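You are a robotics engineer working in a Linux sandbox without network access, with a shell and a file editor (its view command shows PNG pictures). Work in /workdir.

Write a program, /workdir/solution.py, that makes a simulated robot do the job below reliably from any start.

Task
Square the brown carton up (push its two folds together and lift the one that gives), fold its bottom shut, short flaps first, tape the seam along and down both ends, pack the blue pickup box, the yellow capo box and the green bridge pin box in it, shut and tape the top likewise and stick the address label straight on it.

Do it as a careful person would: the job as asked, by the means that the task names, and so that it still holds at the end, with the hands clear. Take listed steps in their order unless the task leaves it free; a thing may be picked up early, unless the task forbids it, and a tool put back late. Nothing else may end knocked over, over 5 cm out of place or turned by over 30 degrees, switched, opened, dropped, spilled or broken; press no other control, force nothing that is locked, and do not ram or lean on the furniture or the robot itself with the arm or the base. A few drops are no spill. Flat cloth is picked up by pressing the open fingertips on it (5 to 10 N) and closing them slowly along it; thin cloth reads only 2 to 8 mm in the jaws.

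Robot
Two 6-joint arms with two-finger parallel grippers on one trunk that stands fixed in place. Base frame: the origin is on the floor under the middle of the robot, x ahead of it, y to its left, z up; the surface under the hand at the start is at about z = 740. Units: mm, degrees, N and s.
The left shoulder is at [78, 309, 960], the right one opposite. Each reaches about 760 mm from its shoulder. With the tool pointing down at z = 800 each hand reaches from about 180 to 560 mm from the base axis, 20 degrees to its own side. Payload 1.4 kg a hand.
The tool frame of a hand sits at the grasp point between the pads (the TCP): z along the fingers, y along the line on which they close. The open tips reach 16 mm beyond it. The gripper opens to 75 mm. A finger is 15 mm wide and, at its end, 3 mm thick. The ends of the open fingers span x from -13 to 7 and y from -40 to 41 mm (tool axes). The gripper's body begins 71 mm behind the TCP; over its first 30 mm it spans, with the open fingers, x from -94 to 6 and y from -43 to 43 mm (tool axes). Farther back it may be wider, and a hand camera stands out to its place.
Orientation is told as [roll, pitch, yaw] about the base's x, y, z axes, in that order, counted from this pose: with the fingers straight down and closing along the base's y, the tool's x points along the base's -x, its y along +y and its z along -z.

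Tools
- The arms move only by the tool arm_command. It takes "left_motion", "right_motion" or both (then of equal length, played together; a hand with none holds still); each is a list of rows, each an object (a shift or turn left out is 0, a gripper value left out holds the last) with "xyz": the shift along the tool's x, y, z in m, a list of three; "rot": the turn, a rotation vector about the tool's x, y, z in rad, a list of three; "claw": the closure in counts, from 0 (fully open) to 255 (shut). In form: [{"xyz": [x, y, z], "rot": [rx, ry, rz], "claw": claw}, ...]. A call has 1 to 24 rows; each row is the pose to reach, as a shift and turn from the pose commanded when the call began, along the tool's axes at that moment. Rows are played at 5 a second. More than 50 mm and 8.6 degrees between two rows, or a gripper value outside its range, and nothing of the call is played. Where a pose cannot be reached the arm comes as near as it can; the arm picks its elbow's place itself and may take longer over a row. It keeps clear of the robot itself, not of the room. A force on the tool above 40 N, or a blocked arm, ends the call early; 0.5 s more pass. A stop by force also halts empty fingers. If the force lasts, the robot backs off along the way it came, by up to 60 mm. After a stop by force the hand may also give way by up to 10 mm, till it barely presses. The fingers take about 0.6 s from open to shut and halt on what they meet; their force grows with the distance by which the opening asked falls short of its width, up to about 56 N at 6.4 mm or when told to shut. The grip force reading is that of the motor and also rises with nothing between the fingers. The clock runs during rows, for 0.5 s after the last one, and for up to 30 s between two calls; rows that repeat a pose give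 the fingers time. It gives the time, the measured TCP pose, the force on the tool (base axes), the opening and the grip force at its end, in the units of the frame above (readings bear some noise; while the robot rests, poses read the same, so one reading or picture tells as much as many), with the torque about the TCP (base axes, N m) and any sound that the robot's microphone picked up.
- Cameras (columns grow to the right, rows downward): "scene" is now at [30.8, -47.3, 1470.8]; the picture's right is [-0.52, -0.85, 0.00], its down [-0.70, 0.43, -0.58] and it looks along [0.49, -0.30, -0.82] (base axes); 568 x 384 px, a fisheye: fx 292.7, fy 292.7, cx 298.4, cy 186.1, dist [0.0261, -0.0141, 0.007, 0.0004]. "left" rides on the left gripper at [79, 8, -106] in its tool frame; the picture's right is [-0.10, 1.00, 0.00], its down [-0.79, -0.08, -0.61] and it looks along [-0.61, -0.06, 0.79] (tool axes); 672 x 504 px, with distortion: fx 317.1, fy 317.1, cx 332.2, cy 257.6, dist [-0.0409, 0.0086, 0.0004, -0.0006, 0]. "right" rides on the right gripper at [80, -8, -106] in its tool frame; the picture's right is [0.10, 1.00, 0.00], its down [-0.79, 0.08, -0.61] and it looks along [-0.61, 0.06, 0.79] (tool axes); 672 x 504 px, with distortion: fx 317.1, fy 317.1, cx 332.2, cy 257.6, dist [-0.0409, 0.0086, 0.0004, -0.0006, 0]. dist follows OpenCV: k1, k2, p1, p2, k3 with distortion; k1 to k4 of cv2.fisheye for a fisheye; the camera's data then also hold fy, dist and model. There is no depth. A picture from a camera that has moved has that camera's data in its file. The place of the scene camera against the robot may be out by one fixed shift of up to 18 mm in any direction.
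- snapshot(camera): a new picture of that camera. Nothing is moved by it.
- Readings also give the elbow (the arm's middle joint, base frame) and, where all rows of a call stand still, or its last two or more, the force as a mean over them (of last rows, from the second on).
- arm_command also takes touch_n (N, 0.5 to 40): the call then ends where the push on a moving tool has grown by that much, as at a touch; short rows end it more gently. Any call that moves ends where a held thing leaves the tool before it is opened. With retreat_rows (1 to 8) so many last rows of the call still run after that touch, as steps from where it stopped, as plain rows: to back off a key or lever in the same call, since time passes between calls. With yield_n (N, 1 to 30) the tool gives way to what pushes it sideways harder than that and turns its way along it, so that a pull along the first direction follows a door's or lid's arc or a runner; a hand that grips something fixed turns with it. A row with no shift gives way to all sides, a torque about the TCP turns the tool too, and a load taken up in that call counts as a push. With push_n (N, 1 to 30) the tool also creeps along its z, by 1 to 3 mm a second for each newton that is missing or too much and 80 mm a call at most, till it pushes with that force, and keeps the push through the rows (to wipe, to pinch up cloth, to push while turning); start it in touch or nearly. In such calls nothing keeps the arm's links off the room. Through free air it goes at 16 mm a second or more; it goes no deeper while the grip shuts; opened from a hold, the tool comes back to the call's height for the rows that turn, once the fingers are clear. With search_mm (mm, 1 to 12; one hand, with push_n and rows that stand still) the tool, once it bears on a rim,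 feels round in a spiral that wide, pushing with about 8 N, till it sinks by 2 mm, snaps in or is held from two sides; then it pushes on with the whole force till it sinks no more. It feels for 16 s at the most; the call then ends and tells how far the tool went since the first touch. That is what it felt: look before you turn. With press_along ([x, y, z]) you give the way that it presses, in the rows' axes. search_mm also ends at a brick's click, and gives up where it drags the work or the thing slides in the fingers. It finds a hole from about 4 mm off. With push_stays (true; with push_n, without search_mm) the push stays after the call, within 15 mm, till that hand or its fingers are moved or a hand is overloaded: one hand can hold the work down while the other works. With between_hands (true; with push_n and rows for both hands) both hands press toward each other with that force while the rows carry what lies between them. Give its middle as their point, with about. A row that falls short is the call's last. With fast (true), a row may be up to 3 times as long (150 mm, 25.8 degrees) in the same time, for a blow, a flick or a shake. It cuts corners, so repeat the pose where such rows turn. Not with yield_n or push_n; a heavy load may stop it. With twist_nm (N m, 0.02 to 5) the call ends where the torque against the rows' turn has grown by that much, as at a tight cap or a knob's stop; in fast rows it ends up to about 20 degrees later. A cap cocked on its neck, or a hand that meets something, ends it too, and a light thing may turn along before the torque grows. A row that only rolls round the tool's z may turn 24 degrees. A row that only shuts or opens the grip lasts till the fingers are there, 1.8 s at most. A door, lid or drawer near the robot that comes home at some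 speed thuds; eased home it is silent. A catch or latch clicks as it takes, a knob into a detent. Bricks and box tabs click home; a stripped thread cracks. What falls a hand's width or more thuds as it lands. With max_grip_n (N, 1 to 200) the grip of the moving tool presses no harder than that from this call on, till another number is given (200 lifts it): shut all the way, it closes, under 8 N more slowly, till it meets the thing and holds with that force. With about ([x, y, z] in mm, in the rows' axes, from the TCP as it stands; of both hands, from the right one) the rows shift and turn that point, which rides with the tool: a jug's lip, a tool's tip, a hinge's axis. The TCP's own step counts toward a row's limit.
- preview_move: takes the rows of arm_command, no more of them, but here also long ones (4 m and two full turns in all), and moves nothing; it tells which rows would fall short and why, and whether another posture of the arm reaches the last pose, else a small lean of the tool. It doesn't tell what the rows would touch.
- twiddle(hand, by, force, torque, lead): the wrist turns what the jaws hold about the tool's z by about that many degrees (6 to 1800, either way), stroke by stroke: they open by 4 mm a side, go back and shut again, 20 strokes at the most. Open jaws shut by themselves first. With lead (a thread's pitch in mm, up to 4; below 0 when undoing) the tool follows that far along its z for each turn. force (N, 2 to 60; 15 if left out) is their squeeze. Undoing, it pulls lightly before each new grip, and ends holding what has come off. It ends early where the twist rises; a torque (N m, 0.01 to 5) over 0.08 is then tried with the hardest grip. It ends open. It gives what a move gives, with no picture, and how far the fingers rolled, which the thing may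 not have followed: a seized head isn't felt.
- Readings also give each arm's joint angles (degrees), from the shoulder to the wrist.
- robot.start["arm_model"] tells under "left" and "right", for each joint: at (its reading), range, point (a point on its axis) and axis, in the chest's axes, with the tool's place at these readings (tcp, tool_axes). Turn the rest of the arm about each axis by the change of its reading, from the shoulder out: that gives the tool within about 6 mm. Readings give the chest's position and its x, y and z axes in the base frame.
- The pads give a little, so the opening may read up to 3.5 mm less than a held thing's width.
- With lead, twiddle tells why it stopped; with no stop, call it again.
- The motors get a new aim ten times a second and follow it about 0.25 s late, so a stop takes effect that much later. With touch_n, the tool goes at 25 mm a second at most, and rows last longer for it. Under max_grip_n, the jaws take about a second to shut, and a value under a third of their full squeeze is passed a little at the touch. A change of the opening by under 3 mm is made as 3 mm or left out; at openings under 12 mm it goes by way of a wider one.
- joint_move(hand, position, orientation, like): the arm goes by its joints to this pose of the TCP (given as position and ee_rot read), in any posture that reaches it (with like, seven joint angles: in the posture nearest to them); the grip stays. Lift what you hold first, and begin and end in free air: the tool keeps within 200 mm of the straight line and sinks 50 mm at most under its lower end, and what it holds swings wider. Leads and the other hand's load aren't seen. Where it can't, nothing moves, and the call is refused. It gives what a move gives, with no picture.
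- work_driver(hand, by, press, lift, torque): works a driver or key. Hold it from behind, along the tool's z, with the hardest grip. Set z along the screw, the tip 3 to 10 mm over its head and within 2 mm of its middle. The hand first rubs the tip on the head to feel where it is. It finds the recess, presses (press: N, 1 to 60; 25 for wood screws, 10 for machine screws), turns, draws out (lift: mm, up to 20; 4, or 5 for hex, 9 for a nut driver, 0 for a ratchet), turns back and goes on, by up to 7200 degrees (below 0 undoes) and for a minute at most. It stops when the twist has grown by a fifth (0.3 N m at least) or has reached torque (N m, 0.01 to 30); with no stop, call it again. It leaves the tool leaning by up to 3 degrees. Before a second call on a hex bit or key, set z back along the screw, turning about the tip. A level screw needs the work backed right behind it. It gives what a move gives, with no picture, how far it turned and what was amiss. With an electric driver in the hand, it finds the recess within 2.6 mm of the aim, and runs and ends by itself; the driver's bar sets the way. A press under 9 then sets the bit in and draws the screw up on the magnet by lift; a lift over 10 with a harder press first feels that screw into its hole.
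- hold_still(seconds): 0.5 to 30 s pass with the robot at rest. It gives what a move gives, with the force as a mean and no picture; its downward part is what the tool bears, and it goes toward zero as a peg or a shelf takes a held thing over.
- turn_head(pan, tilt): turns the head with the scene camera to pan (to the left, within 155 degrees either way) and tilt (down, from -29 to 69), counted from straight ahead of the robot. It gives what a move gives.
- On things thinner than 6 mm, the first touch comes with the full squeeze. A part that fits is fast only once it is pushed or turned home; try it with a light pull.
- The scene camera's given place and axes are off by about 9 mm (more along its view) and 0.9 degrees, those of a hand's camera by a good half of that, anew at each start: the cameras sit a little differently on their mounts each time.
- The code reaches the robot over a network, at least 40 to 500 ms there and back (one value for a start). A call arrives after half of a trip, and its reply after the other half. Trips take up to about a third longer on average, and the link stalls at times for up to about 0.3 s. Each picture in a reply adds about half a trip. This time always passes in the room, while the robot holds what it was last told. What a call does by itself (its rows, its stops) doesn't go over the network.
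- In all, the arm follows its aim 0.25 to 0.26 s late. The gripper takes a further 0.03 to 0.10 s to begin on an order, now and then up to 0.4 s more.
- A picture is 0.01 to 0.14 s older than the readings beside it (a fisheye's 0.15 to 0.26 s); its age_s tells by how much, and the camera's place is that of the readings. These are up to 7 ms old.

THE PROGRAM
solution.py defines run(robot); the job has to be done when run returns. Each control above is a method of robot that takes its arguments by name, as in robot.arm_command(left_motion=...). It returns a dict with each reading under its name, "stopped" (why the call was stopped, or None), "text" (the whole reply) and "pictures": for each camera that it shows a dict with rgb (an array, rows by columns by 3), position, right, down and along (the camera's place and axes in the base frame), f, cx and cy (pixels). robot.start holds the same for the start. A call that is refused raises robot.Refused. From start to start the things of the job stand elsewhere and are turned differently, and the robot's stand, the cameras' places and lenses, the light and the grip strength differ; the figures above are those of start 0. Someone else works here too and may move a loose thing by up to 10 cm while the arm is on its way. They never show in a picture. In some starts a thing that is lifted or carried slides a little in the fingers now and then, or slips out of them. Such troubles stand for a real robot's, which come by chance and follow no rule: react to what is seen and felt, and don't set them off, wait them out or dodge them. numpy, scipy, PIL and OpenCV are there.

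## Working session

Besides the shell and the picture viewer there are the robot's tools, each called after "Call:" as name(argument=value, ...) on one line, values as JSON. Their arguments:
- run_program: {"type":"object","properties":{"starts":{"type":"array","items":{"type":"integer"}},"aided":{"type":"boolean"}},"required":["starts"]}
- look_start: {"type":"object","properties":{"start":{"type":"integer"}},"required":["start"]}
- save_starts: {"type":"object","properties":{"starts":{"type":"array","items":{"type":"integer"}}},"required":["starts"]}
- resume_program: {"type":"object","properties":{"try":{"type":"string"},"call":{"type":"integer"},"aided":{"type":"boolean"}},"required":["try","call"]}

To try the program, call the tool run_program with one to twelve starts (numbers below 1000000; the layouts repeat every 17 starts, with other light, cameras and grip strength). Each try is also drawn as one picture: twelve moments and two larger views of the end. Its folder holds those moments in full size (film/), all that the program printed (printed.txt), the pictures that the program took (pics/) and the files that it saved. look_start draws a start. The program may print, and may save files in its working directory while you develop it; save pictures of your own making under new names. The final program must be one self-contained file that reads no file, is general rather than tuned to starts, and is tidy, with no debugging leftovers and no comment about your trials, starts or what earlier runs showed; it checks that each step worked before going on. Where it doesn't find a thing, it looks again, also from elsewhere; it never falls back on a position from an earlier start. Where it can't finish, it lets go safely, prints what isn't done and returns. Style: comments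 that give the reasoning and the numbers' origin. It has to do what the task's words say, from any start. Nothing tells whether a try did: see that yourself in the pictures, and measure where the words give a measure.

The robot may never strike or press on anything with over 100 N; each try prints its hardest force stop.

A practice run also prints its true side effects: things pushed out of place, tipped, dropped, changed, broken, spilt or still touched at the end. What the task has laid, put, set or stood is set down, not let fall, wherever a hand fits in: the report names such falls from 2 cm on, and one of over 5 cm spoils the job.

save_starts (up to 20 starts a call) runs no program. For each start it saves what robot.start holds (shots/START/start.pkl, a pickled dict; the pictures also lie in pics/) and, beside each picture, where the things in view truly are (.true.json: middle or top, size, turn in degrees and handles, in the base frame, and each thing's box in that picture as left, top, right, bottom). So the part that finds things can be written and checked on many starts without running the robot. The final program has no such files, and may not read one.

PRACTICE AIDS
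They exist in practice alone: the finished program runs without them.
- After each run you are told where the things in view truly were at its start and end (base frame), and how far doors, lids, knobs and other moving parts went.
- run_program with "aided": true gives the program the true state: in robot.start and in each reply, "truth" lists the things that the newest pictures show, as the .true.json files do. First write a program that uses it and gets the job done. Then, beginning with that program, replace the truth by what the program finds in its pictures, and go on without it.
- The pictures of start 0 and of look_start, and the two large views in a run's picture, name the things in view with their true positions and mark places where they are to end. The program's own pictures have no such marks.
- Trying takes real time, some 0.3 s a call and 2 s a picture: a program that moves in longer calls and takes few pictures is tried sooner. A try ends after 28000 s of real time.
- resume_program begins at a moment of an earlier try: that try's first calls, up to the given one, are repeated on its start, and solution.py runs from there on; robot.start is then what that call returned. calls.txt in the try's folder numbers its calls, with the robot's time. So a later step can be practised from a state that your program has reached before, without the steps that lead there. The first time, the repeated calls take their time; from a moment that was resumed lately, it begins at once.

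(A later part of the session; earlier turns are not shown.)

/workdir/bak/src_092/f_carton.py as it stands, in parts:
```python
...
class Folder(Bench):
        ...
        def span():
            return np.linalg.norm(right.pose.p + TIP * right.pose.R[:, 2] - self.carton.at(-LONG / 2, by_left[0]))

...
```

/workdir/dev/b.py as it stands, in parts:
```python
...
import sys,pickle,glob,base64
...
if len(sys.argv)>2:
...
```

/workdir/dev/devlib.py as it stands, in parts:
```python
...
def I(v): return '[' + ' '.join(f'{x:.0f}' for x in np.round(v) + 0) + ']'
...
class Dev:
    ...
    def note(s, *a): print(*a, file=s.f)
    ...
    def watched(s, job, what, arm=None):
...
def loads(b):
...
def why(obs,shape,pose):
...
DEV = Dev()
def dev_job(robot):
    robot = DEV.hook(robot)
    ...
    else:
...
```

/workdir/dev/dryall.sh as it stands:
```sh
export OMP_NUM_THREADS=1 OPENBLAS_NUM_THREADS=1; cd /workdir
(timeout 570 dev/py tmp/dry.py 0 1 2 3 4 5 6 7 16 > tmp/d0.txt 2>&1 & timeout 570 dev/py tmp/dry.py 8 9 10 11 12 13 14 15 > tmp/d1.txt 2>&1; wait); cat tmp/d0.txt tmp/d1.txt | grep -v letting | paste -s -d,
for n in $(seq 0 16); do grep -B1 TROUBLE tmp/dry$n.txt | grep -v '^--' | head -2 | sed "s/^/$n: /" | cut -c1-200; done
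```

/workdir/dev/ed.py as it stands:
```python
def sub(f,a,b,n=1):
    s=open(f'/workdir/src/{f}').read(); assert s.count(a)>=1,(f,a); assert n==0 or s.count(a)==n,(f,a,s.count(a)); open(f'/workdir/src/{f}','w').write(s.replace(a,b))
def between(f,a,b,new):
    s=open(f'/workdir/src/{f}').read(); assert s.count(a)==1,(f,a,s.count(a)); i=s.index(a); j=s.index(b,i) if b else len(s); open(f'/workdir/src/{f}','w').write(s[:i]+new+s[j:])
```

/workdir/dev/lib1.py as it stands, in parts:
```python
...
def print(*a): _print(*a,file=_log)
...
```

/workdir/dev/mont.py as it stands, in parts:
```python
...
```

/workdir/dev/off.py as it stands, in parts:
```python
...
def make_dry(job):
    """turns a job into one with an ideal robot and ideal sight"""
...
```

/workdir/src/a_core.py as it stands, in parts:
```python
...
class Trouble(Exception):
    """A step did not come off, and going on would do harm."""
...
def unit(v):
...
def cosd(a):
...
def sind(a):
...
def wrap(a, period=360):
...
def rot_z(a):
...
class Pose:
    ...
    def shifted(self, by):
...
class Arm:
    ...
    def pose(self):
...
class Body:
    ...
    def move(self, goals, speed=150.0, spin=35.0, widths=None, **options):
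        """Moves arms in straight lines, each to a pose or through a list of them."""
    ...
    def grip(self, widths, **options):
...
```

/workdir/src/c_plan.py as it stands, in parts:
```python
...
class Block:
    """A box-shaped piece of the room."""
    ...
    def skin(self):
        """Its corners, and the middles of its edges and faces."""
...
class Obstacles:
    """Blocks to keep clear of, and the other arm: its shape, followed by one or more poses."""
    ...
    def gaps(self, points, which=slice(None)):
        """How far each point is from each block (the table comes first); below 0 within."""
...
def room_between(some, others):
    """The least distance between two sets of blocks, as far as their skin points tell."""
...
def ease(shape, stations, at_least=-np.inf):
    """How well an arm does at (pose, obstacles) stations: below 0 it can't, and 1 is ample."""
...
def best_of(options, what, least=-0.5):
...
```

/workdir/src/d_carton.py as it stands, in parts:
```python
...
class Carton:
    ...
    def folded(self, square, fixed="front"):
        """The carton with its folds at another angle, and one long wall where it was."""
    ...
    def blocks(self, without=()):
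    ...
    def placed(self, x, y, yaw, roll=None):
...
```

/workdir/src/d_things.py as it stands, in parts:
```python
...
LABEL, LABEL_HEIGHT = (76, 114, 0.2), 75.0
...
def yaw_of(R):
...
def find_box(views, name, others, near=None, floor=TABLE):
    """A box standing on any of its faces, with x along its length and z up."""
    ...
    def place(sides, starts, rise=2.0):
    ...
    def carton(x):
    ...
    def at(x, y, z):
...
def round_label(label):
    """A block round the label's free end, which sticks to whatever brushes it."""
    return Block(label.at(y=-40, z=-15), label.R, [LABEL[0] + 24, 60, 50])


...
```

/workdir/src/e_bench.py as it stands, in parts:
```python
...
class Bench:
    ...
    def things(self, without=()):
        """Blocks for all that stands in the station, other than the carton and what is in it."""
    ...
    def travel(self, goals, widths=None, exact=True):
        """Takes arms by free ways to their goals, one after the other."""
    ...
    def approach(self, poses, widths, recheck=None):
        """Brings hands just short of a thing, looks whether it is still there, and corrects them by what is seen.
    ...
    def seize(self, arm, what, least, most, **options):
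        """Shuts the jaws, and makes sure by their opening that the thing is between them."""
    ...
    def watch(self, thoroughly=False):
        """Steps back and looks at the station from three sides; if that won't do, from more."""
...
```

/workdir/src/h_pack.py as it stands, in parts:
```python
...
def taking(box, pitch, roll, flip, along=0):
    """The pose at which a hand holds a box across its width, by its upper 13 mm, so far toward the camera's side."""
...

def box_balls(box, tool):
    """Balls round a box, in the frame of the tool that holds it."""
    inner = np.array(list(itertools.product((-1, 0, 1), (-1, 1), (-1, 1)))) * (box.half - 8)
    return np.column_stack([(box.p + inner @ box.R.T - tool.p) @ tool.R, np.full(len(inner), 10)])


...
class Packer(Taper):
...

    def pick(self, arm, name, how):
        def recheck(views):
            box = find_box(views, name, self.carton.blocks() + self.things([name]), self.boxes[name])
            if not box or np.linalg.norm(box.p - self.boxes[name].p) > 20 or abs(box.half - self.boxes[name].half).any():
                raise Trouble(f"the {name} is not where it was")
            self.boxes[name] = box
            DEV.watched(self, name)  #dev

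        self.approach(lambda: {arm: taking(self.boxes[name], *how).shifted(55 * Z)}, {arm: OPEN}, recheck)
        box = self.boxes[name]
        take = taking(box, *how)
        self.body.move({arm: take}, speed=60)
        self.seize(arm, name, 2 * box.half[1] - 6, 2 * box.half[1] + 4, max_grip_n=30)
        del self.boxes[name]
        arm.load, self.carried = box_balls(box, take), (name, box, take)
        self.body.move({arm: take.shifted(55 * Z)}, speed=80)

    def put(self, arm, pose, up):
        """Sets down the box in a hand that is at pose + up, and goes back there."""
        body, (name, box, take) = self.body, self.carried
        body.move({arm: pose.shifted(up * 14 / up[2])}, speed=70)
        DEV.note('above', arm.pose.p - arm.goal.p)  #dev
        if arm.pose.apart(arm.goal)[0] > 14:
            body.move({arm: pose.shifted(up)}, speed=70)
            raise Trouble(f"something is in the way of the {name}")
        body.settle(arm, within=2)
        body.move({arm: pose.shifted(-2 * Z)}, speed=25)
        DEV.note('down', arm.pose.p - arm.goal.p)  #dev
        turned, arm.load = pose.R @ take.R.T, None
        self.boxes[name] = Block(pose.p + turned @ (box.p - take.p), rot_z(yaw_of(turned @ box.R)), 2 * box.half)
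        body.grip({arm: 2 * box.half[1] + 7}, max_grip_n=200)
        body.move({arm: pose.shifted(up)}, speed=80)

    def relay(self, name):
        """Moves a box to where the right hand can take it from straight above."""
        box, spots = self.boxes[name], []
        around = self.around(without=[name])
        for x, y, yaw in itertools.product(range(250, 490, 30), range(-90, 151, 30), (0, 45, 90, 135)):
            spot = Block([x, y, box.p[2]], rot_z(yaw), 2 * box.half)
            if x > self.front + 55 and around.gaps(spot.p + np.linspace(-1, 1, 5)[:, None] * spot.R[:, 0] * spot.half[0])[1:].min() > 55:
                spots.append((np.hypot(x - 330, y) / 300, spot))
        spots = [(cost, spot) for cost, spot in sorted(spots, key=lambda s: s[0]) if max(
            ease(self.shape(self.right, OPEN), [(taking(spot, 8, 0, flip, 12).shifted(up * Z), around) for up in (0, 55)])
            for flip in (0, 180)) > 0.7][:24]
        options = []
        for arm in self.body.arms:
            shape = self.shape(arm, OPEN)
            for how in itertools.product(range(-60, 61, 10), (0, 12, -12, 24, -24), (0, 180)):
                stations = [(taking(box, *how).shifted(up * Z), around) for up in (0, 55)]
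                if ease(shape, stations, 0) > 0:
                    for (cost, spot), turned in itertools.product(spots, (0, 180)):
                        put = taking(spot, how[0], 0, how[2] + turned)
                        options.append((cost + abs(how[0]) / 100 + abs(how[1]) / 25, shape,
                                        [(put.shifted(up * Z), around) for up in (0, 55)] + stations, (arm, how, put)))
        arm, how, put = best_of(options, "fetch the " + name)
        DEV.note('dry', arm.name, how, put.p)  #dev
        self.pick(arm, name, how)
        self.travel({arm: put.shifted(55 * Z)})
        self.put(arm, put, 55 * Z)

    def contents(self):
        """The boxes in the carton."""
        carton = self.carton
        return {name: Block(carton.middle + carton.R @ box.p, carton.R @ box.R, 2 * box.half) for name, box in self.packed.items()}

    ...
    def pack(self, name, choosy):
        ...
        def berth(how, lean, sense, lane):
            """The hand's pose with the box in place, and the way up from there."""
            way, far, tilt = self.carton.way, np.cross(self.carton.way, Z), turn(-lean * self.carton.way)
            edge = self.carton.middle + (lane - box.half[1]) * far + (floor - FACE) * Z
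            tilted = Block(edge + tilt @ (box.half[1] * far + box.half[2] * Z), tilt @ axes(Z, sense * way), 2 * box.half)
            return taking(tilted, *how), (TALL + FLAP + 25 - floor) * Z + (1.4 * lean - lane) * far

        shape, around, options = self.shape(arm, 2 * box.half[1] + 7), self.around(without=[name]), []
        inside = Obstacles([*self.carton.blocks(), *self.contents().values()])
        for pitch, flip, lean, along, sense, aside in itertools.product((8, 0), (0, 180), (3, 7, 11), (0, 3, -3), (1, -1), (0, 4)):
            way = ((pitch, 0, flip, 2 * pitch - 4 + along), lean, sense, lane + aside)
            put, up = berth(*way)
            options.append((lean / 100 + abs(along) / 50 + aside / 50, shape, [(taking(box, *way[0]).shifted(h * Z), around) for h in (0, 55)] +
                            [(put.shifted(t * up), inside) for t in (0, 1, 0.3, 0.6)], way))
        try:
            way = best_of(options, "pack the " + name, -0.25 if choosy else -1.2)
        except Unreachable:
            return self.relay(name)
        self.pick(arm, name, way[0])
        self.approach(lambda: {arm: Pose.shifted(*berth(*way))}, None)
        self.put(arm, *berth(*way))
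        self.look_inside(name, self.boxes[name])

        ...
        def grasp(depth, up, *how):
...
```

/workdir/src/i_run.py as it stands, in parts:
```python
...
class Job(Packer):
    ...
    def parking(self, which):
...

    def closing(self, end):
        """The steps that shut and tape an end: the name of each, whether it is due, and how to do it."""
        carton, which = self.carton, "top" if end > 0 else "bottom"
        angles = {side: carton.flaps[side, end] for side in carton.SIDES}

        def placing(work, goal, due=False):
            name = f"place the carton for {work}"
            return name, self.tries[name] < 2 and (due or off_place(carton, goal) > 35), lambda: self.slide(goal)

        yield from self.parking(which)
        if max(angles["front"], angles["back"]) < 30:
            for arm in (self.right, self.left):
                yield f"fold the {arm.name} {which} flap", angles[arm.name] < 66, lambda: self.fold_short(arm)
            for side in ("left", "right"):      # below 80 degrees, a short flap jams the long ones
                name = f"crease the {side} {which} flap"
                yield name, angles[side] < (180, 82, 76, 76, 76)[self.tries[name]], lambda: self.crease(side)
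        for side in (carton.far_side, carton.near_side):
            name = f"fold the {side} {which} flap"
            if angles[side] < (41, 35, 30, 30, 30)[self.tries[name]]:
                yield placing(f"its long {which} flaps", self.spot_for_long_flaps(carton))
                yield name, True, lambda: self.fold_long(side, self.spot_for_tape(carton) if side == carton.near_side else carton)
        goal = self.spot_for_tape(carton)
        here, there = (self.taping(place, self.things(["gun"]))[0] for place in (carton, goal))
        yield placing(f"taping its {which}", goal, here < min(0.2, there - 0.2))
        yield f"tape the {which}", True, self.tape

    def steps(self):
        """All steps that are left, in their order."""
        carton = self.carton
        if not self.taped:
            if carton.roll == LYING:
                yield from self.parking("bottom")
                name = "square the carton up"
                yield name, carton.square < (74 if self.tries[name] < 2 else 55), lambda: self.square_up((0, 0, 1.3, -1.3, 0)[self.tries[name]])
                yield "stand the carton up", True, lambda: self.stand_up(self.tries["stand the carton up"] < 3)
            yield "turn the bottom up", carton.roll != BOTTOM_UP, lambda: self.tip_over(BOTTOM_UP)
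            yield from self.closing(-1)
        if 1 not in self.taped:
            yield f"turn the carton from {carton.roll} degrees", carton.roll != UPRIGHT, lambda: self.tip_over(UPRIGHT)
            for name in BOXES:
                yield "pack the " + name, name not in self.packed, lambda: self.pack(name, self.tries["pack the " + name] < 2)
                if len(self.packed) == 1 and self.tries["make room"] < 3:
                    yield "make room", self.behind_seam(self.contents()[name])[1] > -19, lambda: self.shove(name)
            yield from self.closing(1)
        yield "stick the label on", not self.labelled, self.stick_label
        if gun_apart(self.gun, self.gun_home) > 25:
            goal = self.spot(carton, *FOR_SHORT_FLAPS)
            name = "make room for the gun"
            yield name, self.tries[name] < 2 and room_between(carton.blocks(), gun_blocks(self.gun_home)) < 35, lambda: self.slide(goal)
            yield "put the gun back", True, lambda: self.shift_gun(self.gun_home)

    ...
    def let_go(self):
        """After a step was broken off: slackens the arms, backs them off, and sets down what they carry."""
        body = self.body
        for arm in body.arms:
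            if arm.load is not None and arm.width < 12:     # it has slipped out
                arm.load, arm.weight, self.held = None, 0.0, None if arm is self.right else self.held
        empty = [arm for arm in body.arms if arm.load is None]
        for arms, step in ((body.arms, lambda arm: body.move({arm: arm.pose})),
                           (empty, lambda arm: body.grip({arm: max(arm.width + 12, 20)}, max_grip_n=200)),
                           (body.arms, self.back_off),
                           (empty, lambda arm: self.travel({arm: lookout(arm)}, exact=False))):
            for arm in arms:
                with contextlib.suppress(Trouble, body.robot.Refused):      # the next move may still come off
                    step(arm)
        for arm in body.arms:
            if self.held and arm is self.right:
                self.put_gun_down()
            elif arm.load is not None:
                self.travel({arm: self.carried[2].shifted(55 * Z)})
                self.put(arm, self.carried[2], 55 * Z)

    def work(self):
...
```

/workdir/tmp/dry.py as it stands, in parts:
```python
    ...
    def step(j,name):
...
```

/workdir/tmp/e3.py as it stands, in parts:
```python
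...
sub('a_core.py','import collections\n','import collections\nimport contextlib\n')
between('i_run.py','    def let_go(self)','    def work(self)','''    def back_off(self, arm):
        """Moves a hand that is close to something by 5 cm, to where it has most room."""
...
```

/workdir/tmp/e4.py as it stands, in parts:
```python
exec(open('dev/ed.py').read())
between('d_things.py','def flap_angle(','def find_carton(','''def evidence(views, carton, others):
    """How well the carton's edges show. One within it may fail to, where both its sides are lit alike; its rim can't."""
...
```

View /workdir/tmp/m.png

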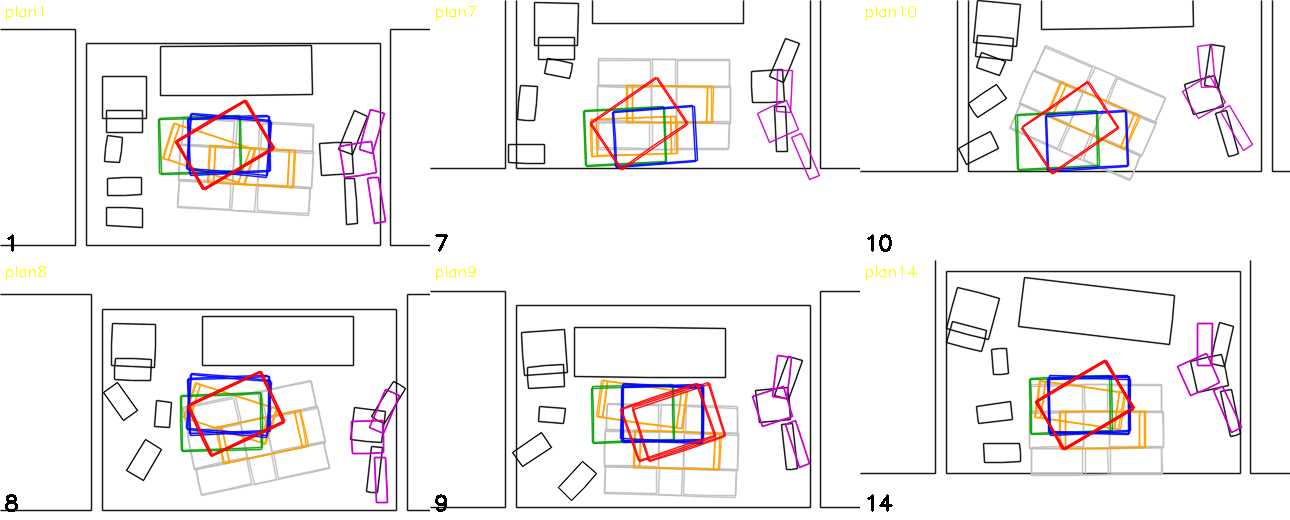

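```bash
cd /workdir; cat > tmp/g1.py <<'EOF'
from off import *
DEV.note=lambda *a:None
for n,name in ((7,'green bridge pin box'),(10,'green bridge pin box'),(1,'blue pickup box'),(9,'blue pickup box')):
    job=make_dry(loads(open(f'/workdir/tmp/job{n}.pkl','rb').read())['job']); job.carton=job.carton.folded(90).placed(430,-220,-82,90)
    box=job.boxes[name]; print(n,I(box.p),round(yaw_of(box.R)),'in label frame',I((box.p-job.label.p)@job.label.R),round(wrap(yaw_of(box.R)-yaw_of(job.label.R),180)))
    around=job.around(without=[name])
    for w in (75,2*box.half[1]+16):
      res=[]
      for arm in job.body.arms:
        shape=job.shape(arm,w)
        for how in itertools.product(range(-60,61,10),(0,12,-12,24,-24,36,-36),(0,180),(0,-12,12)):
            st=[(taking(box,*how).shifted(up*Z),around) for up in (0,55)]
            e=ease(shape,st,-3); res.append((e,arm,how,shape,st))
      res.sort(key=lambda r:-r[0])
      for e,arm,how,shape,st in res[:3]:
        k=int(np.argmin([ease(shape,[x]) for x in st])); print('  w',w,round(e,2),arm.name,how,k,why(around,shape,st[k][0]))
EOF
dev/py tmp/g1.py; grep -n "def finger_points" -A8 src/b_view.py; ls runs/064_start7/*.jpg | head -20
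```

```text
7 [630 43 751] 80 in label frame [7 -95 -62] -10
  w 75 -0.88 left (-40, -36, 0, 0) 0 room 23 q[33 77 43 35 136 85] gap -9 to 0 [600 0 540] by [7 40 16 0]
  w 75 -0.88 left (-40, -36, 0, -12) 0 room 27 q[32 75 47 31 136 84] gap -9 to 0 [600 0 540] by [7 40 16 0]
  w 75 -0.88 left (-40, -36, 0, 12) 0 room 17 q[34 79 37 39 137 87] gap -9 to 0 [600 0 540] by [7 40 16 0]
  w 58.0 0.06 right (-30, -24, 0, 12) 0 room 14 q[32 78 34 30 88 -40] gap -3 to 7 [686 49 798] by [-32 -42 -10 0]
  w 58.0 -0.22 left (0, 36, 180, 0) 0 room 32 q[32 72 52 25 103 -74] gap -5 to 0 [600 0 540] by [-8 -32 16 0]
  w 58.0 -0.22 left (0, 36, 180, -12) 0 room 28 q[33 73 48 27 104 -73] gap -5 to 0 [600 0 540] by [-8 -32 16 0]
10 [641 37 752] 70 in label frame [-7 -87 -64] -14
  w 75 -1.59 left (-20, 36, 180, -12) 0 room 38 q[24 68 58 20 75 -70] gap -13 to 4 [539 47 754] by [-20 -57 -27 0]
  w 75 -1.6 left (-30, -36, 0, -12) 0 room 36 q[26 69 56 21 116 81] gap -13 to 7 [688 26 801] by [-32 -50 -10 0]
  w 75 -1.6 right (-30, -36, 0, -12) 0 room 13 q[37 81 33 20 104 -27] gap -13 to 7 [688 26 801] by [-32 -50 -10 0]
  w 58.0 -0.54 left (-10, 36, 180, 0) 0 room 36 q[25 69 56 23 84 -75] gap -7 to 4 [539 47 754] by [-48 -48 -27 0]
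  w 58.0 -0.74 left (-30, -36, 0, -12) 0 room 36 q[26 69 56 21 116 81] gap -8 to 4 [539 47 754] by [7 62 -62 0]
  w 58.0 -0.74 right (-30, -36, 0, -12) 0 room 13 q[37 81 33 20 104 -27] gap -8 to 4 [539 47 754] by [7 62 -62 0]
1 [217 55 759] 88 in label frame [-1 -305 -54] -2
  w 75 1.0 left (-30, -12, 180, 0) 0 room 40 q[44 20 135 13 59 -49] gap 4 to 1 [20 0 790] by [-80 -70 -62 0]
  w 75 1.0 left (-30, -12, 180, -12) 0 room 42 q[46 21 133 13 59 -48] gap 4 to 1 [20 0 790] by [-80 -70 -62 0]
  w 75 1.0 left (-30, -12, 180, 12) 0 room 38 q[43 19 137 14 59 -52] gap 5 to 1 [20 0 790] by [-80 -70 -62 0]
  w 68.0 1.0 left (-30, -12, 180, 0) 0 room 40 q[44 20 135 13 59 -49] gap 8 to 1 [20 0 790] by [-80 -67 -62 0]
  w 68.0 1.0 left (-30, -12, 180, -12) 0 room 42 q[46 21 133 13 59 -48] gap 7 to 1 [20 0 790] by [-80 -67 -62 0]
  w 68.0 1.0 left (-30, -12, 180, 12) 0 room 38 q[43 19 137 14 59 -52] gap 8 to 1 [20 0 790] by [-80 -67 -62 0]
9 [207 -9 758] 137 in label frame [68 -334 -57] 43
  w 75 1.0 left (0, -36, 180, -12) 0 room 51 q[46 39 110 26 53 6] gap 2 to 0 [600 0 540] by [-8 40 16 0]
  w 75 1.0 left (10, -24, 180, -12) 0 room 46 q[51 45 96 42 64 10] gap 4 to 18 [414 -109 865] by 2
  w 75 1.0 left (20, -24, 180, 12) 0 room 36 q[51 50 91 52 62 10] gap 4 to 18 [414 -109 865] by 2
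  w 68.0 1.0 left (0, -36, 180, -12) 0 room 51 q[46 39 110 26 53 6] gap 5 to 0 [600 0 540] by [-8 37 16 0]
  w 68.0 1.0 left (10, -24, 180, -12) 0 room 46 q[51 45 96 42 64 10] gap 4 to 18 [414 -109 865] by 2
  w 68.0 1.0 left (10, -36, 180, 0) 0 room 50 q[46 45 102 38 52 6] gap 3 to 0 [600 0 540] by [-8 37 16 0]
5:def finger_points(width, side):
6-    """Corners of one finger in the tool frame: a wedge from its thin end to its root."""
7-    return np.array([[x, side * (width / 2 + y), z]
8-                     for z, xs, ys in ((TIP, (-8, 7), (0, 3)), (-62, (-80, 7), (0, 33)))
9-                     for x in xs for y in ys])
10-
11-
12-PALM = np.array(list(itertools.product((-94, 10), (-48, 48), (-95, -62))), float)
13-BALL = np.array([unit(v) for v in itertools.product((-1, 0, 1), repeat=3) if any(v)])
runs/064_start7/v003s.jpg
runs/064_start7/v005l.jpg
runs/064_start7/v007l.jpg
runs/064_start7/v009l.jpg
runs/064_start7/v011l.jpg
runs/064_start7/v013l.jpg
runs/064_start7/v015l.jpg
runs/064_start7/v017l.jpg
runs/064_start7/v019l.jpg
runs/064_start7/v021l.jpg
runs/064_start7/v025r.jpg
runs/064_start7/v027r.jpg
runs/064_start7/v029r.jpg
runs/064_start7/v031r.jpg
runs/064_start7/v033r.jpg
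runs/064_start7/v035r.jpg
runs/064_start7/v037r.jpg
runs/064_start7/v039r.jpg
runs/064_start7/v041r.jpg
runs/064_start7/v043s.jpg
```

```bash
cd /workdir; for n in $(seq 0 16); do grep "^choose.*station" tmp/dry$n.txt | grep -v "pack the" | awk -v n=$n '{print n": "$0}' | cut -c1-175 | awk '!s[substr($0,1,40)]++'; grep "^route" tmp/dry$n.txt | awk -v n=$n '$3<-4{print n": "$0}' | cut -c1-120| head -3; grep "dry spot" tmp/dry$n.txt | awk -v n=$n '$3>1.3{print n": "$0}' | sort -u | head -4; done
```

```text
0: choose fold a short flap 0.01 [] station 3/8 room 37 q[46 40 63 51 70 26] gap -4 to 20 [340 -193 954] by [7 -20 -27 0] other0 52 other1 53
1: choose drag the gun -0.08 [-215, 0] station 4/8 room 44 q[-51 48 87 44 91 -61] gap -4 to 10 [438 -886 765] by [7 -44 -27 0]
1: choose slide the carton 0.16 [26, 15, 1, 0] station 8/9 room 15 q[32 73 35 58 67 30] gap -3 to 8 [482 54 799] by [7 33 -62 0]
1: choose fold a short flap 0.28 [] station 3/8 room 39 q[43 38 66 49 65 19] gap -2 to 20 [340 -163 954] by [7 -26 -45 0] other0 53 other1 43
2: choose drag the gun -0.07 [-200, -8] station 4/8 room 55 q[-38 36 107 33 83 -60] gap -4 to 10 [598 -791 765] by [7 -44 -27 0]
2: choose fold a short flap 0.28 [] station 3/8 room 36 q[43 36 68 52 66 20] gap -2 to 20 [340 -163 954] by [7 -26 -45 0] other0 53 other1 44
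3: choose fold a short flap 0.14 [] station 4/8 room 31 q[45 45 57 55 66 -15] gap 3 to 26 [413 -87 913] by [7 3 16 0] other0 9 other1 5
4: choose fold a short flap 0.28 [] station 3/8 room 48 q[47 33 75 39 70 22] gap -2 to 20 [328 -168 954] by [7 -26 -45 0] other0 53 other1 29
4: choose hold a long flap 0.07 0 station 4/7 room 1 q[42 63 108 -87 37 -90] gap 45 to 0 [600 0 540] by [7 -48 -62 0]
4: route left -9.0 30 [-63.  13.] [-28, 7, 24, 24, 36, 35, 17, 6, 8, 26, 51, 79, 90, 93, 98, 106, 117, 131, 147, 158, 14
4: dry spot 1.48 [393 -246 792] y-97 r90 sq89 
4: dry spot 1.51 [465 -212 865] y-88 r270 sq89 
5: choose fold a short flap 0.28 [] station 3/8 room 43 q[45 36 70 44 69 21] gap -2 to 20 [340 -163 954] by [7 -26 -45 0] other0 53 other1 35
6: choose fold a short flap 0.28 [] station 3/8 room 38 q[43 38 67 50 66 18] gap -2 to 20 [340 -163 954] by [7 -26 -45 0] other0 53 other1 46
7: choose fold a short flap 0.01 [] station 3/8 room 38 q[41 38 66 50 69 19] gap -4 to 20 [364 -150 954] by [7 -20 -27 0] other0 52 other1 39
7: choose fold a short flap 0.28 [] station 3/8 room 33 q[40 41 63 55 66 17] gap -2 to 20 [364 -144 954] by [7 -26 -45 0] other0 53 other1 41
8: choose fold a short flap -0.44 [] station 4/8 room 34 q[51 47 54 45 75 -9] gap -6 to 20 [328 -213 954] by [-6 -33 -82 14] other0 23 other1 20
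9: choose slide the carton -2.05 [40, 30, 0, 45] station 8/9 room 57 q[33 54 77 12 66 16] gap -16 to 7 [563 -211 873] by [-82 33 -82 14]
9: choose slide the carton -1.88 [32, 30, 0, 0] station 6/9 room 57 q[29 54 77 21 68 55] gap -15 to 7 [563 -211 873] by [-82 -33 -82 14]
9: choose slide the carton -0.35 [32, 30, 1, 45] station 4/9 room 62 q[43 50 82 15 77 27] gap -6 to 27 [471 -119 818] by [-82 -33 -82 14]
9: choose fold a short flap 0.22 [] station 2/8 room 32 q[47 32 69 56 73 53] gap -2 to 20 [316 -171 954] by [7 20 -27 0] other0 85 other1 64
9: choose hold a long flap -0.5 15 station 4/7 room -1 q[48 61 116 -89 59 -87] gap 46 to 0 [600 0 540] by [7 -48 -62 0]
10: choose push the left fold 0.09 [-42, 38] station 1/4 room 33 q[24 71 53 27 63 35] gap -3 to 4 [539 47 754] by [7 26 -45 0]
10: choose fold a short flap 0.28 [] station 3/8 room 32 q[40 40 63 56 64 22] gap -2 to 20 [352 -156 954] by [7 -26 -45 0] other0 53 other1 66
11: choose fold a short flap 0.28 [] station 3/8 room 41 q[44 35 71 46 67 23] gap -2 to 20 [340 -163 954] by [7 -26 -45 0] other0 53 other1 44
12: choose fold a short flap 0.28 [] station 3/8 room 40 q[44 36 69 47 64 20] gap -2 to 20 [340 -163 954] by [7 -26 -45 0] other0 53 other1 48
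13: choose fold a short flap 0.22 [] station 2/8 room 32 q[47 31 70 56 74 53] gap -2 to 20 [316 -171 954] by [7 20 -27 0] other0 85 other1 57
14: choose fold a short flap 0.01 [] station 3/8 room 41 q[45 38 65 47 70 24] gap -4 to 20 [340 -178 954] by [7 -20 -27 0] other0 52 other1 38
15: choose fold a short flap 0.28 [] station 3/8 room 39 q[45 39 63 48 67 20] gap -2 to 20 [340 -178 954] by [7 -26 -45 0] other0 53 other1 39
16: choose fold a short flap 0.28 [] station 3/8 room 41 q[43 36 70 47 67 24] gap -2 to 20 [340 -163 954] by [7 -26 -45 0] other0 53 other1 42
16: choose drag the gun -0.09 [-200, -8] station 4/8 room 53 q[-44 32 114 26 84 -65] gap -4 to 10 [588 -791 765] by [7 -38 -10 0]
```

```bash
cd /workdir; cat > tmp/e5.py <<'EOF'
exec(open('dev/ed.py').read())
sub('h_pack.py','''def box_balls(''','''def span(box, flip):
    """The opening at which the jaws meet a box; turned against it, they do so with the edges of their 15 mm."""
    return (2 * box.half[1] + 15 * abs(sind(flip))) / abs(cosd(flip))


def over(pose):
    """The place from which a hand comes down to a box: above it, and a little back along its fingers."""
    return pose.shifted(55 * unit(Z - pose.R[:, 2]))


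def box_balls(''')
between('h_pack.py','    def pick(self','    def put(self','''    def taking_ease(self, arm, box, how, around):
        take = taking(box, *how)
        return ease(self.shape(arm, span(box, how[2]) + 14), [(take, around), (over(take), around)], -1)

    def pick(self, arm, name, how):
        def recheck(views):
            box = find_box(views, name, self.carton.blocks() + self.things([name]), self.boxes[name])
            if not box or np.linalg.norm(box.p - self.boxes[name].p) > 20 or abs(box.half - self.boxes[name].half).any():
                raise Trouble(f"the {name} is not where it was")
            self.boxes[name] = box
            DEV.watched(self, name)  #dev

        width = span(self.boxes[name], how[2])
        self.approach(lambda: {arm: over(taking(self.boxes[name], *how))}, {arm: width + 14}, recheck)
        box = self.boxes[name]
        take = taking(box, *how)
        self.body.move({arm: take}, speed=60)
        self.seize(arm, name, 2 * box.half[1] - 6, width + 4, max_grip_n=30)
        del self.boxes[name]
        arm.load, self.carried = box_balls(box, take), (name, box, take)
        self.body.move({arm: over(take)}, speed=80)

''')
sub('h_pack.py','''        body.grip({arm: 2 * box.half[1] + 7}, max_grip_n=200)''','''        body.grip({arm: max(2 * box.half[1], arm.width + 3) + 7}, max_grip_n=200)''')
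between('h_pack.py','    def relay(self','    def contents(self','''    def relay(self, name, zone=()):
        """Moves a box to where the right hand can take it from straight above; or else just out of a zone."""
        box, around = self.boxes[name], self.around(without=[name])
        others = Obstacles([*self.things([name]), *self.carton.blocks(), *zone])

        def spots():
            grid = itertools.product(range(int(max(self.front + 55, 240)), 520, 20), range(-130, int(self.border) - 55, 20), range(0, 180, 30))
            for x, y, yaw in sorted(grid, key=lambda place: np.hypot(place[0] - 330, place[1])):
                spot = Block([x, y, box.p[2]], rot_z(yaw), 2 * box.half)
                if others.gaps(spot.skin())[1:].min() > 18:
                    handy = max(self.taking_ease(self.right, spot, (8, 0, flip, 12), around) for flip in (0, 180))
                    if handy > 0.6 or zone:
                        yield np.hypot(x - 330, y) / 300 + (1 - handy) / 4, spot

        places, options = list(itertools.islice(spots(), 40)), []
        # A hand that is rolled by more than 16 degrees misses the upper edge of the flattest box.
        for arm, pitch, roll, flip, twist in itertools.product(self.body.arms, range(-60, 61, 10), (0, 8, -8, 16, -16), (0, 180), (0, 14, -14, 26, -26)):
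            how = (pitch, roll, flip + twist)
            found = self.taking_ease(arm, box, how, around) if span(box, twist) < OPEN - 10 else -1
            if found > -0.5:
                shape = self.shape(arm, span(box, twist) + 7)
                for (cost, spot), turned in itertools.product(places, (0, 180)):
                    options.append((cost + 1 - found + abs(pitch) / 100 + abs(roll) / 25 + abs(twist) / 35, shape,
                                    ((put.shifted(up * Z), around) for put in [taking(spot, pitch, 0, how[2] + turned)] for up in (0, 55)),
                                    (arm, how, spot, turned)))
        arm, how, spot, turned = best_of(options, "move the " + name)
        put = taking(spot, how[0], 0, how[2] + turned)
        DEV.note('dry', arm.name, how, put.p)  #dev
        self.pick(arm, name, how)
        self.travel({arm: put.shifted(55 * Z)})
        self.put(arm, put, 55 * Z)

''')
between('h_pack.py','''        for pitch, flip, lean, along, sense, aside in''','''        try:
            way = best_of''','''        for pitch, flip, along in itertools.product((8, 0), (0, 180), (0, 3, -3)):
            how = (pitch, 0, flip, 2 * pitch - 4 + along)
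            found = self.taking_ease(arm, box, how, around)
            for lean, sense, aside in itertools.product((3, 7, 11), (1, -1), (0, 4)) if found > (0.2 if choosy else -0.5) else ():
                put, up = berth(how, lean, sense, lane + aside)
                options.append((lean / 100 + abs(along) / 50 + aside / 50 + (1 - found) / 2, shape,
                                [(put.shifted(t * up), inside) for t in (0, 1, 0.3, 0.6)], (how, lean, sense, lane + aside)))
''')
sub('i_run.py','''                self.travel({arm: self.carried[2].shifted(55 * Z)})
                self.put(arm, self.carried[2], 55 * Z)
''','''                take = self.carried[2]
                self.travel({arm: over(take)})
                self.put(arm, take, over(take).p - take.p)
''')
sub('i_run.py','''                yield from self.parking("bottom")
''','''                yield from self.parking("bottom")
                yield from self.clearing()
''')
sub('i_run.py','''    def closing(self, end):''','''    def clearing(self):
        """The steps that take boxes out of the way: the left hand needs 6 cm beside the carton."""
        there = self.spot(self.carton.folded(90).placed(0, 0, 0, BOTTOM_UP), *FOR_SHORT_FLAPS, without=BOXES)
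        zone = [Block(there.middle * [1, 1, 0] + TABLE * Z, rot_z(yaw_of(there.R)), [LONG + 120, WIDE + 30, 200])]
        for name, box in self.boxes.items():
            yield f"move the {name}", not self.tries[f"move the {name}"] and room_between([box], zone) < 0, lambda: self.relay(name, zone)

    def closing(self, end):''')
EOF
python3 tmp/e5.py; grep -n "DEV.best\|def chose" -A0 src/*.py dev/devlib.py
```

```text
src/c_plan.py:132:            DEV.best = shape, stations, answer  #dev
--
dev/devlib.py:47:    def chose(s, what, e, score):
```

```bash
cd /workdir; cat > tmp/e6.py <<'EOF'
exec(open('dev/ed.py').read())
between('h_pack.py','        places, options = list(',"        DEV.note('dry', arm.name, how",'''        grasps, options = [], []
        # A hand that is rolled by more than 16 degrees misses the upper edge of the flattest box.
        for arm, pitch, roll, flip, twist in itertools.product(self.body.arms, range(-60, 61, 10), (0, 8, -8, 16, -16), (0, 180), (0, 14, -14, 26, -26)):
            found = self.taking_ease(arm, box, (pitch, roll, flip + twist), around) if span(box, twist) < OPEN - 10 else -1
            if found > -0.5:
                grasps.append((1 - found + abs(pitch) / 100 + abs(roll) / 25 + abs(twist) / 35, arm, (pitch, roll, flip + twist)))
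        places = list(itertools.islice(spots(), 40))
        for cost, arm, how in sorted(grasps, key=lambda grasp: grasp[0])[:30]:
            shape = self.shape(arm, span(box, how[2]) + 7)
            for (far, spot), turned in itertools.product(places, (0, 180)):
                put = taking(spot, how[0], 0, how[2] + turned)
                options.append((cost + far, shape, [(put.shifted(up * Z), around) for up in (0, 55)], (arm, how, put)))
        arm, how, put = best_of(options, "move the " + name)
''')
EOF
python3 tmp/e6.py; bash dev/dryall.sh; for n in $(seq 0 16); do grep -A1 "^choose move\|^== move the [bgy][lre][uel]" tmp/dry$n.txt | grep "^choose move\|^dry [lr]\|^== move the [bgy][lre][uel]" | cut -c1-120 | paste -s | sed "s/^/$n: /; s/choose move the//g; s/ pickup box\| capo box\| bridge pin box//g"; done
```

```text
0 None 32 3763,1 None 36 3773,2 None 33 3792,3 None 35 3862,4 None 126 3933,5 None 68 3809,6 None 36 3562,7 None 44 3842,16 None 47 3752,8 None 40 3920,9 None 68 3864,10 stuck 22 1979,11 None 55 3707,12 None 47 3711,13 None 86 3897,14 None 39 3776,15 None 53 3731
10: choose move the blue pickup box NONE
10: 0 TROUBLE no way to move the blue pickup box
0: == move the green #1 (1 s) [340 -217 748] y-73 r0 sq2 	 green 1.0 [] 	dry right (-20, 0, 0) [250.7   5.3 767.1]	 yellow 1.0 [] 	dry left (-30, 8, 180) [332.   -3.1 768.3]
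1:  blue 1.0 [] 	dry right (0, 8, 0) [360.  -30.  780.4]	 green 1.0 [] 	dry left (-30, 0, 180) [324.   -3.1 765.6]
2:  blue 1.0 [] 	dry left (0, 0, 0) [353.  -10.  778.9]	 yellow 1.0 [] 	dry left (0, 0, 180) [353.  -10.  770.3]	 green 1.0 [] 	dry left (-30, 0, 180) [345.  -10.  765.1]
3:  blue 1.0 [] 	dry left (0, 0, 0) [320.  -10.  780.6]	 yellow 1.0 [] 	dry left (0, 0, 180) [320.  -10.  770.4]	 green 1.0 [] 	dry left (-40, 16, 180) [325.1  -1.1 764.1]
4:  blue 1.0 [] 	dry left (0, 0, 180) [328.  -10.  778.8]	 yellow 1.0 [] 	dry left (0, 0, 0) [328.  -10.  771.6]	 green 1.0 [] 	dry left (0, 0, 180) [328.  -10.  767.4]
5:  blue 1.0 [] 	dry left (0, 0, 180) [323.  -10.  779.6]	 yellow 1.0 [] 	dry left (0, 0, 0) [323.  -10.  771.3]	 green 1.0 [] 	dry left (-20, 0, 180) [317.5 -10.  766.6]
6:  blue 1.0 [] 	dry left (0, 0, 180) [333.  -10.  779.2]	 yellow 1.0 [] 	dry left (0, 0, 0) [333.  -10.  770.1]	 green 1.0 [] 	dry left (0, 0, 0) [333.  -10.  769.3]
7:  blue 1.0 [] 	dry left (0, 0, 180) [408.   30.  780.4]	 yellow 1.0 [] 	dry left (-10, 0, 0) [406.6  12.4 770.1]	 green 0.49 [] 	dry right (-50, -16, -26) [397.   -4.6 761.2]
8: == move the blue #1 (1 s) [325 -312 749] y-78 r0 sq2 	 blue 1.0 [] 	dry left (0, 0, 180) [280.   30.  780.1]	== move the green #1 (2 s) [325 -312 749] y-78 r0 sq2 	 green 1.0 [] 	dry left (-20, 0, 0) [242.7 -65.3 767.3]	 yellow 1.0 [] 	dry left (0, 0, 180) [320.  10. 770.]
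9:  blue 1.0 [] 	dry right (20, -16, 180) [317.3  -5.3 778.3]	 green 1.0 [] 	dry left (0, 0, 180) [320.  -10.  768.2]
10: == move the blue #1 (2 s) [505 -233 748] y-113 r0 sq3 	 blue NONE	 yellow 1.0 [] 	dry left (-20, 0, 180) [392.5 -10.  770.2]	 green -0.98 [] station 0/2 room -2 q[55 46 105 17 114 -120] gap 8 to 22 [365 -232 881] by	 green -0.98 [] station 0/2 room -2 q[55 46 105 17 114 -120] gap 8 to 22 [365 -232 881] by
11:  green 1.0 [] 	dry left (-10, 0, 180) [320.2 -10.  768.1]
12:  blue 1.0 [] 	dry left (0, 0, 180) [348. -10. 779.]	 yellow 1.0 [] 	dry left (0, 0, 0) [348.  -10.  770.6]	 green 1.0 [] 	dry left (-20, 16, 180) [342.5 -10.  766.8]
13: == move the green #1 (2 s) [404 -229 747] y-91 r0 sq2 	 green 1.0 [] 	dry left (0, 0, 180) [443.   70.  768.9]	 blue 1.0 [] 	dry left (0, 0, 0) [343.  -10.  779.7]	 yellow 1.0 [] 	dry right (40, 0, 180) [334.1  -4.9 766.5]
14: == move the yellow #1 (1 s) [348 -257 748] y-90 r0 sq2 	 yellow 1.0 [] 	dry left (0, 0, 180) [343.   90.  770.3]	 green 1.0 [] 	dry left (-30, 0, 0) [327.   -3.1 764.6]
15: == move the blue #1 (1 s) [461 -198 747] y-87 r0 sq1 	 blue 1.0 [] 	dry left (0, 0, 0) [338.   70.  779.5]	== move the yellow #1 (2 s) [461 -198 747] y-87 r0 sq1 	 yellow 1.0 [] 	dry left (0, 0, 180) [438.   90.  770.3]	 yellow 1.0 [] 	dry left (0, 0, 180) [338.  -10.  770.3]	 green 1.0 [] 	dry left (0, 8, 180) [338.  -10.  767.1]
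16:  blue 1.0 [] 	dry left (0, 0, 180) [343.  -10.  778.9]	 green 1.0 [] 	dry left (0, 0, 180) [343. -10. 769.]
```

```bash
cd /workdir; cat > tmp/g1.py <<'EOF'
from off import *
DEV.note=lambda *a:None
for n,name in ((7,'green bridge pin box'),(10,'green bridge pin box')):
    job=make_dry(loads(open(f'/workdir/tmp/job{n}.pkl','rb').read())['job']); job.carton=job.carton.folded(90).placed(441,-220,-82,90)
    job.boxes={name:job.boxes[name]}
    box=job.boxes[name]; print(n,I(box.p),round(yaw_of(box.R)),'in label frame',I((box.p-job.label.p)@job.label.R),round(wrap(yaw_of(box.R)-yaw_of(job.label.R),180)))
    around=job.around(without=[name]); res=[]
    for arm,pitch,roll,flip,twist in itertools.product(job.body.arms,range(-60,61,10),(0,8,-8,16,-16),(0,180),(0,14,-14,26,-26)):
        how=(pitch,roll,flip+twist); res.append((job.taking_ease(arm,box,how,around),arm,how))
    res.sort(key=lambda r:-r[0])
    for e,arm,how in res[:9]:
        shape=job.shape(arm,span(box,how[2])+14); t=taking(box,*how); st=[(t,around),(over(t),around)]
        k=int(np.argmin([ease(shape,[x]) for x in st])); print('  ',round(e,2),arm.name,how,k,why(around,shape,st[k][0]))
EOF
dev/py tmp/g1.py; ls runs/095_start10/v00{0,1,2}*.jpg | head -30 | xargs -n1 basename | paste -s
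```

```text
7 [630 43 751] 80 in label frame [7 -95 -62] -10
   -0.47 right (-50, -16, -26) 0 room 42 q[32 69 62 -2 90 -14] gap -6 to 24 [425 -109 950] by 6
   -0.65 right (-40, -16, -26) 0 room 18 q[33 77 38 22 94 -16] gap -7 to 5 [686 49 798] by [-32 -47 -10 0]
   -1.1 right (-40, -16, -14) 1 room 33 q[31 64 53 21 84 -27] gap -10 to 13 [517 -209 865] by [84 0 -116 20]
   -1.39 right (40, 16, 194) 1 room -1 q[19 73 46 31 60 119] gap -36 to 18 [517 -209 954] by 5
   -1.66 right (-40, -8, -26) 0 room 6 q[31 82 26 31 84 -18] gap -14 to 5 [686 49 798] by [-32 -47 -10 0]
   -1.88 left (30, -16, 14) 0 room 1 q[15 75 49 33 70 117] gap -15 to 5 [686 49 798] by [7 -50 -27 0]
   -1.89 left (-40, 16, 206) 0 room 34 q[22 69 54 21 72 -42] gap -15 to 9 [653 390 765] by [84 0 -116 20]
   -1.98 left (20, -16, 14) 0 room 3 q[18 77 39 44 79 115] gap -15 to 5 [686 49 798] by [7 -50 -27 0]
   -2.01 left (-30, 16, 206) 0 room 11 q[24 79 31 41 80 -45] gap -16 to 5 [686 49 798] by [-32 47 -10 0]
10 [641 37 752] 70 in label frame [-7 -87 -64] -14
   -0.32 left (30, 16, 154) 0 room 4 q[33 86 24 50 113 -108] gap -6 to 5 [688 26 801] by [7 47 -10 0]
   -0.67 left (40, 16, 154) 0 room 7 q[35 84 35 38 122 -111] gap -8 to 0 [600 0 540] by [-80 -67 -62 0]
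   -0.79 left (-50, -16, -26) 0 room 17 q[31 79 37 32 128 58] gap -8 to 5 [688 26 801] by [-32 -47 -10 0]
   -0.79 right (-50, -16, -26) 0 room 43 q[33 68 63 -5 96 -5] gap -8 to 5 [688 26 801] by [-32 -47 -10 0]
   -1.3 right (-50, -8, 14) 0 room -3 q[23 88 17 34 52 -42] gap -29 to 5 [688 26 801] by [-20 -50 -27 0]
   -1.71 right (-40, -16, -26) 0 room 18 q[33 77 38 21 97 -6] gap -14 to 5 [688 26 801] by [-32 -47 -10 0]
   -1.81 right (-50, -16, -14) 1 room 55 q[30 55 75 -5 84 -14] gap -15 to 16 [425 -109 865] by [84 0 -116 20]
   -1.87 right (-50, -8, -26) 0 room 42 q[30 68 62 -3 86 -6] gap -15 to 5 [688 26 801] by [-32 -47 -10 0]
   -2.01 right (-40, -16, -14) 0 room 23 q[32 74 43 17 88 -16] gap -16 to 5 [688 26 801] by [-32 -43 -10 0]
v0003s.jpg	v0005l.jpg	v0007l.jpg	v0009l.jpg	v0011l.jpg	v0013l.jpg	v0015l.jpg	v0017l.jpg	v0019l.jpg	v0021l.jpg	v0025r.jpg	v0027r.jpg	v0029r.jpg
```

```bash
cd /workdir; python3 dev/mont.py tmp/m.png 3 0.8 runs/095_start10/v00{03s,05l,07l,09l,11l,13l}.jpg
```

```text
(no output)
```

View /workdir/tmp/m.png

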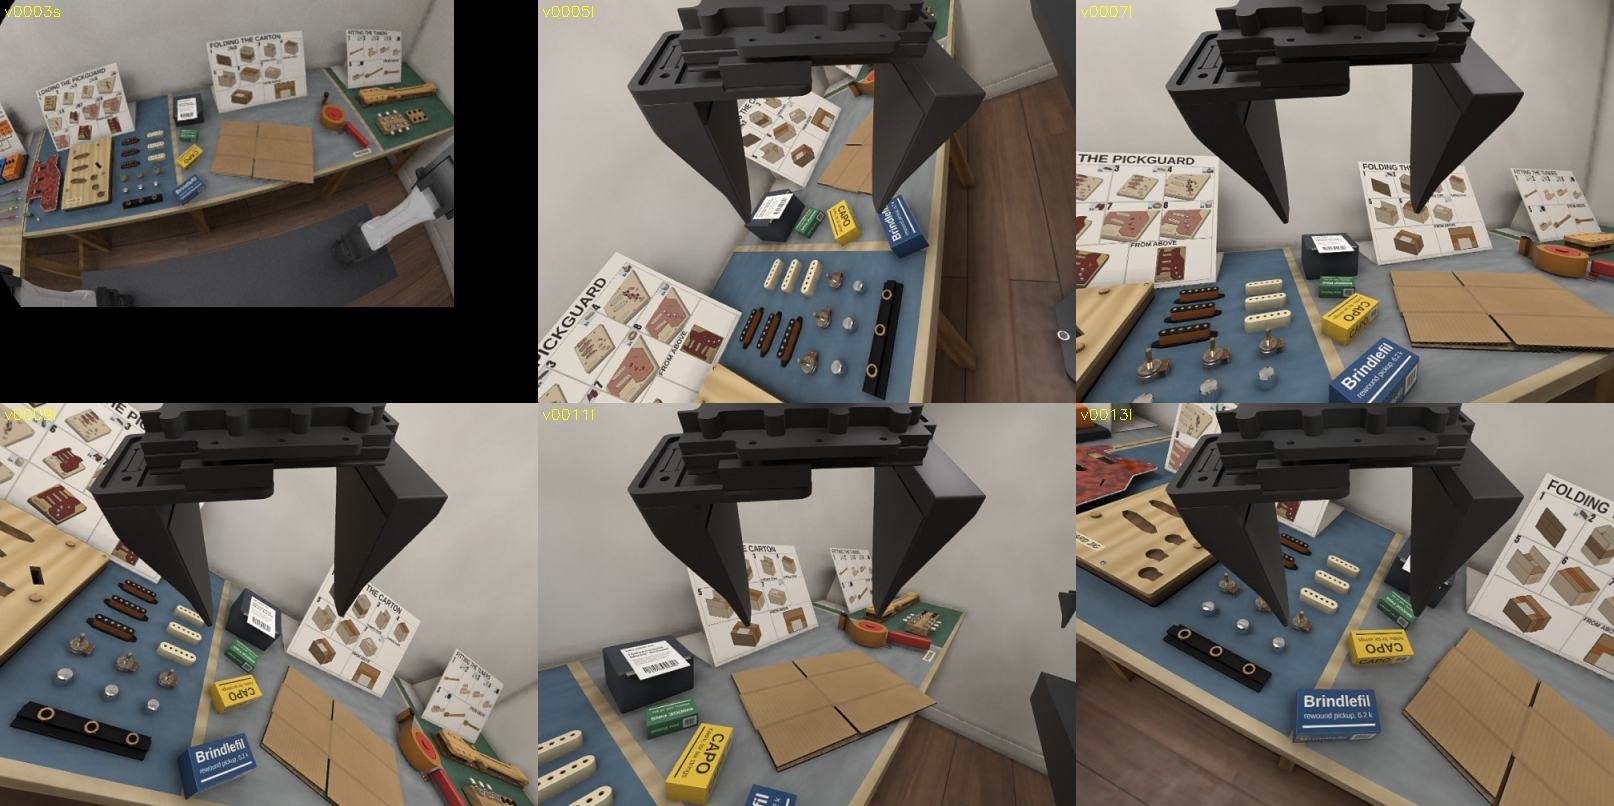

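```bash
cd /workdir; cat > tmp/e7.py <<'EOF'
exec(open('dev/ed.py').read())
sub('d_things.py','return Block(label.at(y=-40, z=-15), label.R, [LABEL[0] + 24, 60, 50])','return Block(label.at(y=-34, z=-10), label.R, [LABEL[0] + 16, 60, 36])')
EOF
python3 tmp/e7.py; export OMP_NUM_THREADS=1 OPENBLAS_NUM_THREADS=1; (dev/py tmp/dry.py 7 & dev/py tmp/dry.py 10; wait); grep -h -A1 "^choose move" tmp/dry{7,10}.txt | cut -c1-200
cat > tmp/exp.py <<'EOF'
def run(robot):
    job = dev_job(robot); job.watch()
    for name in ("green bridge pin box", "yellow capo box"):
        DEV.step(job, 'relay ' + name)
        try:
            job.relay(name, [Block([0, 0, 0], np.eye(3), [1, 1, 1])]); DEV.note('put at', I(job.boxes[name].p), round(yaw_of(job.boxes[name].R)))
        except Trouble as t:
            DEV.note('TROUBLE', t); job.let_go()
        job.watch(); DEV.note('seen', I(job.boxes[name].p), round(yaw_of(job.boxes[name].R)), job.boxes[name].half, 'label', I(job.label.p))
EOF
python3 dev/b.py < tmp/exp.py
```

```text
no way to move the blue pickup box; letting go and looking again
10 None 35 3450
7 None 41 3871
choose move the blue pickup box 1.0 [] 
dry left (0, 0, 180) [408.   30.  780.4]
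--
choose move the yellow capo box 1.0 [] 
dry left (-10, 0, 0) [406.6  12.4 770.1]
--
choose move the green bridge pin box 1.0 [] 
dry right (-40, -16, 0) [399.1  -4.9 763.1]
--
choose move the blue pickup box NONE
0 TROUBLE no way to move the blue pickup box
--
choose move the yellow capo box 1.0 [] 
dry left (-20, 0, 180) [392.5 -10.  770.2]
--
choose move the green bridge pin box 0.77 [] 
dry left (-50, -16, -26) [387.   -4.6 762.8]
```

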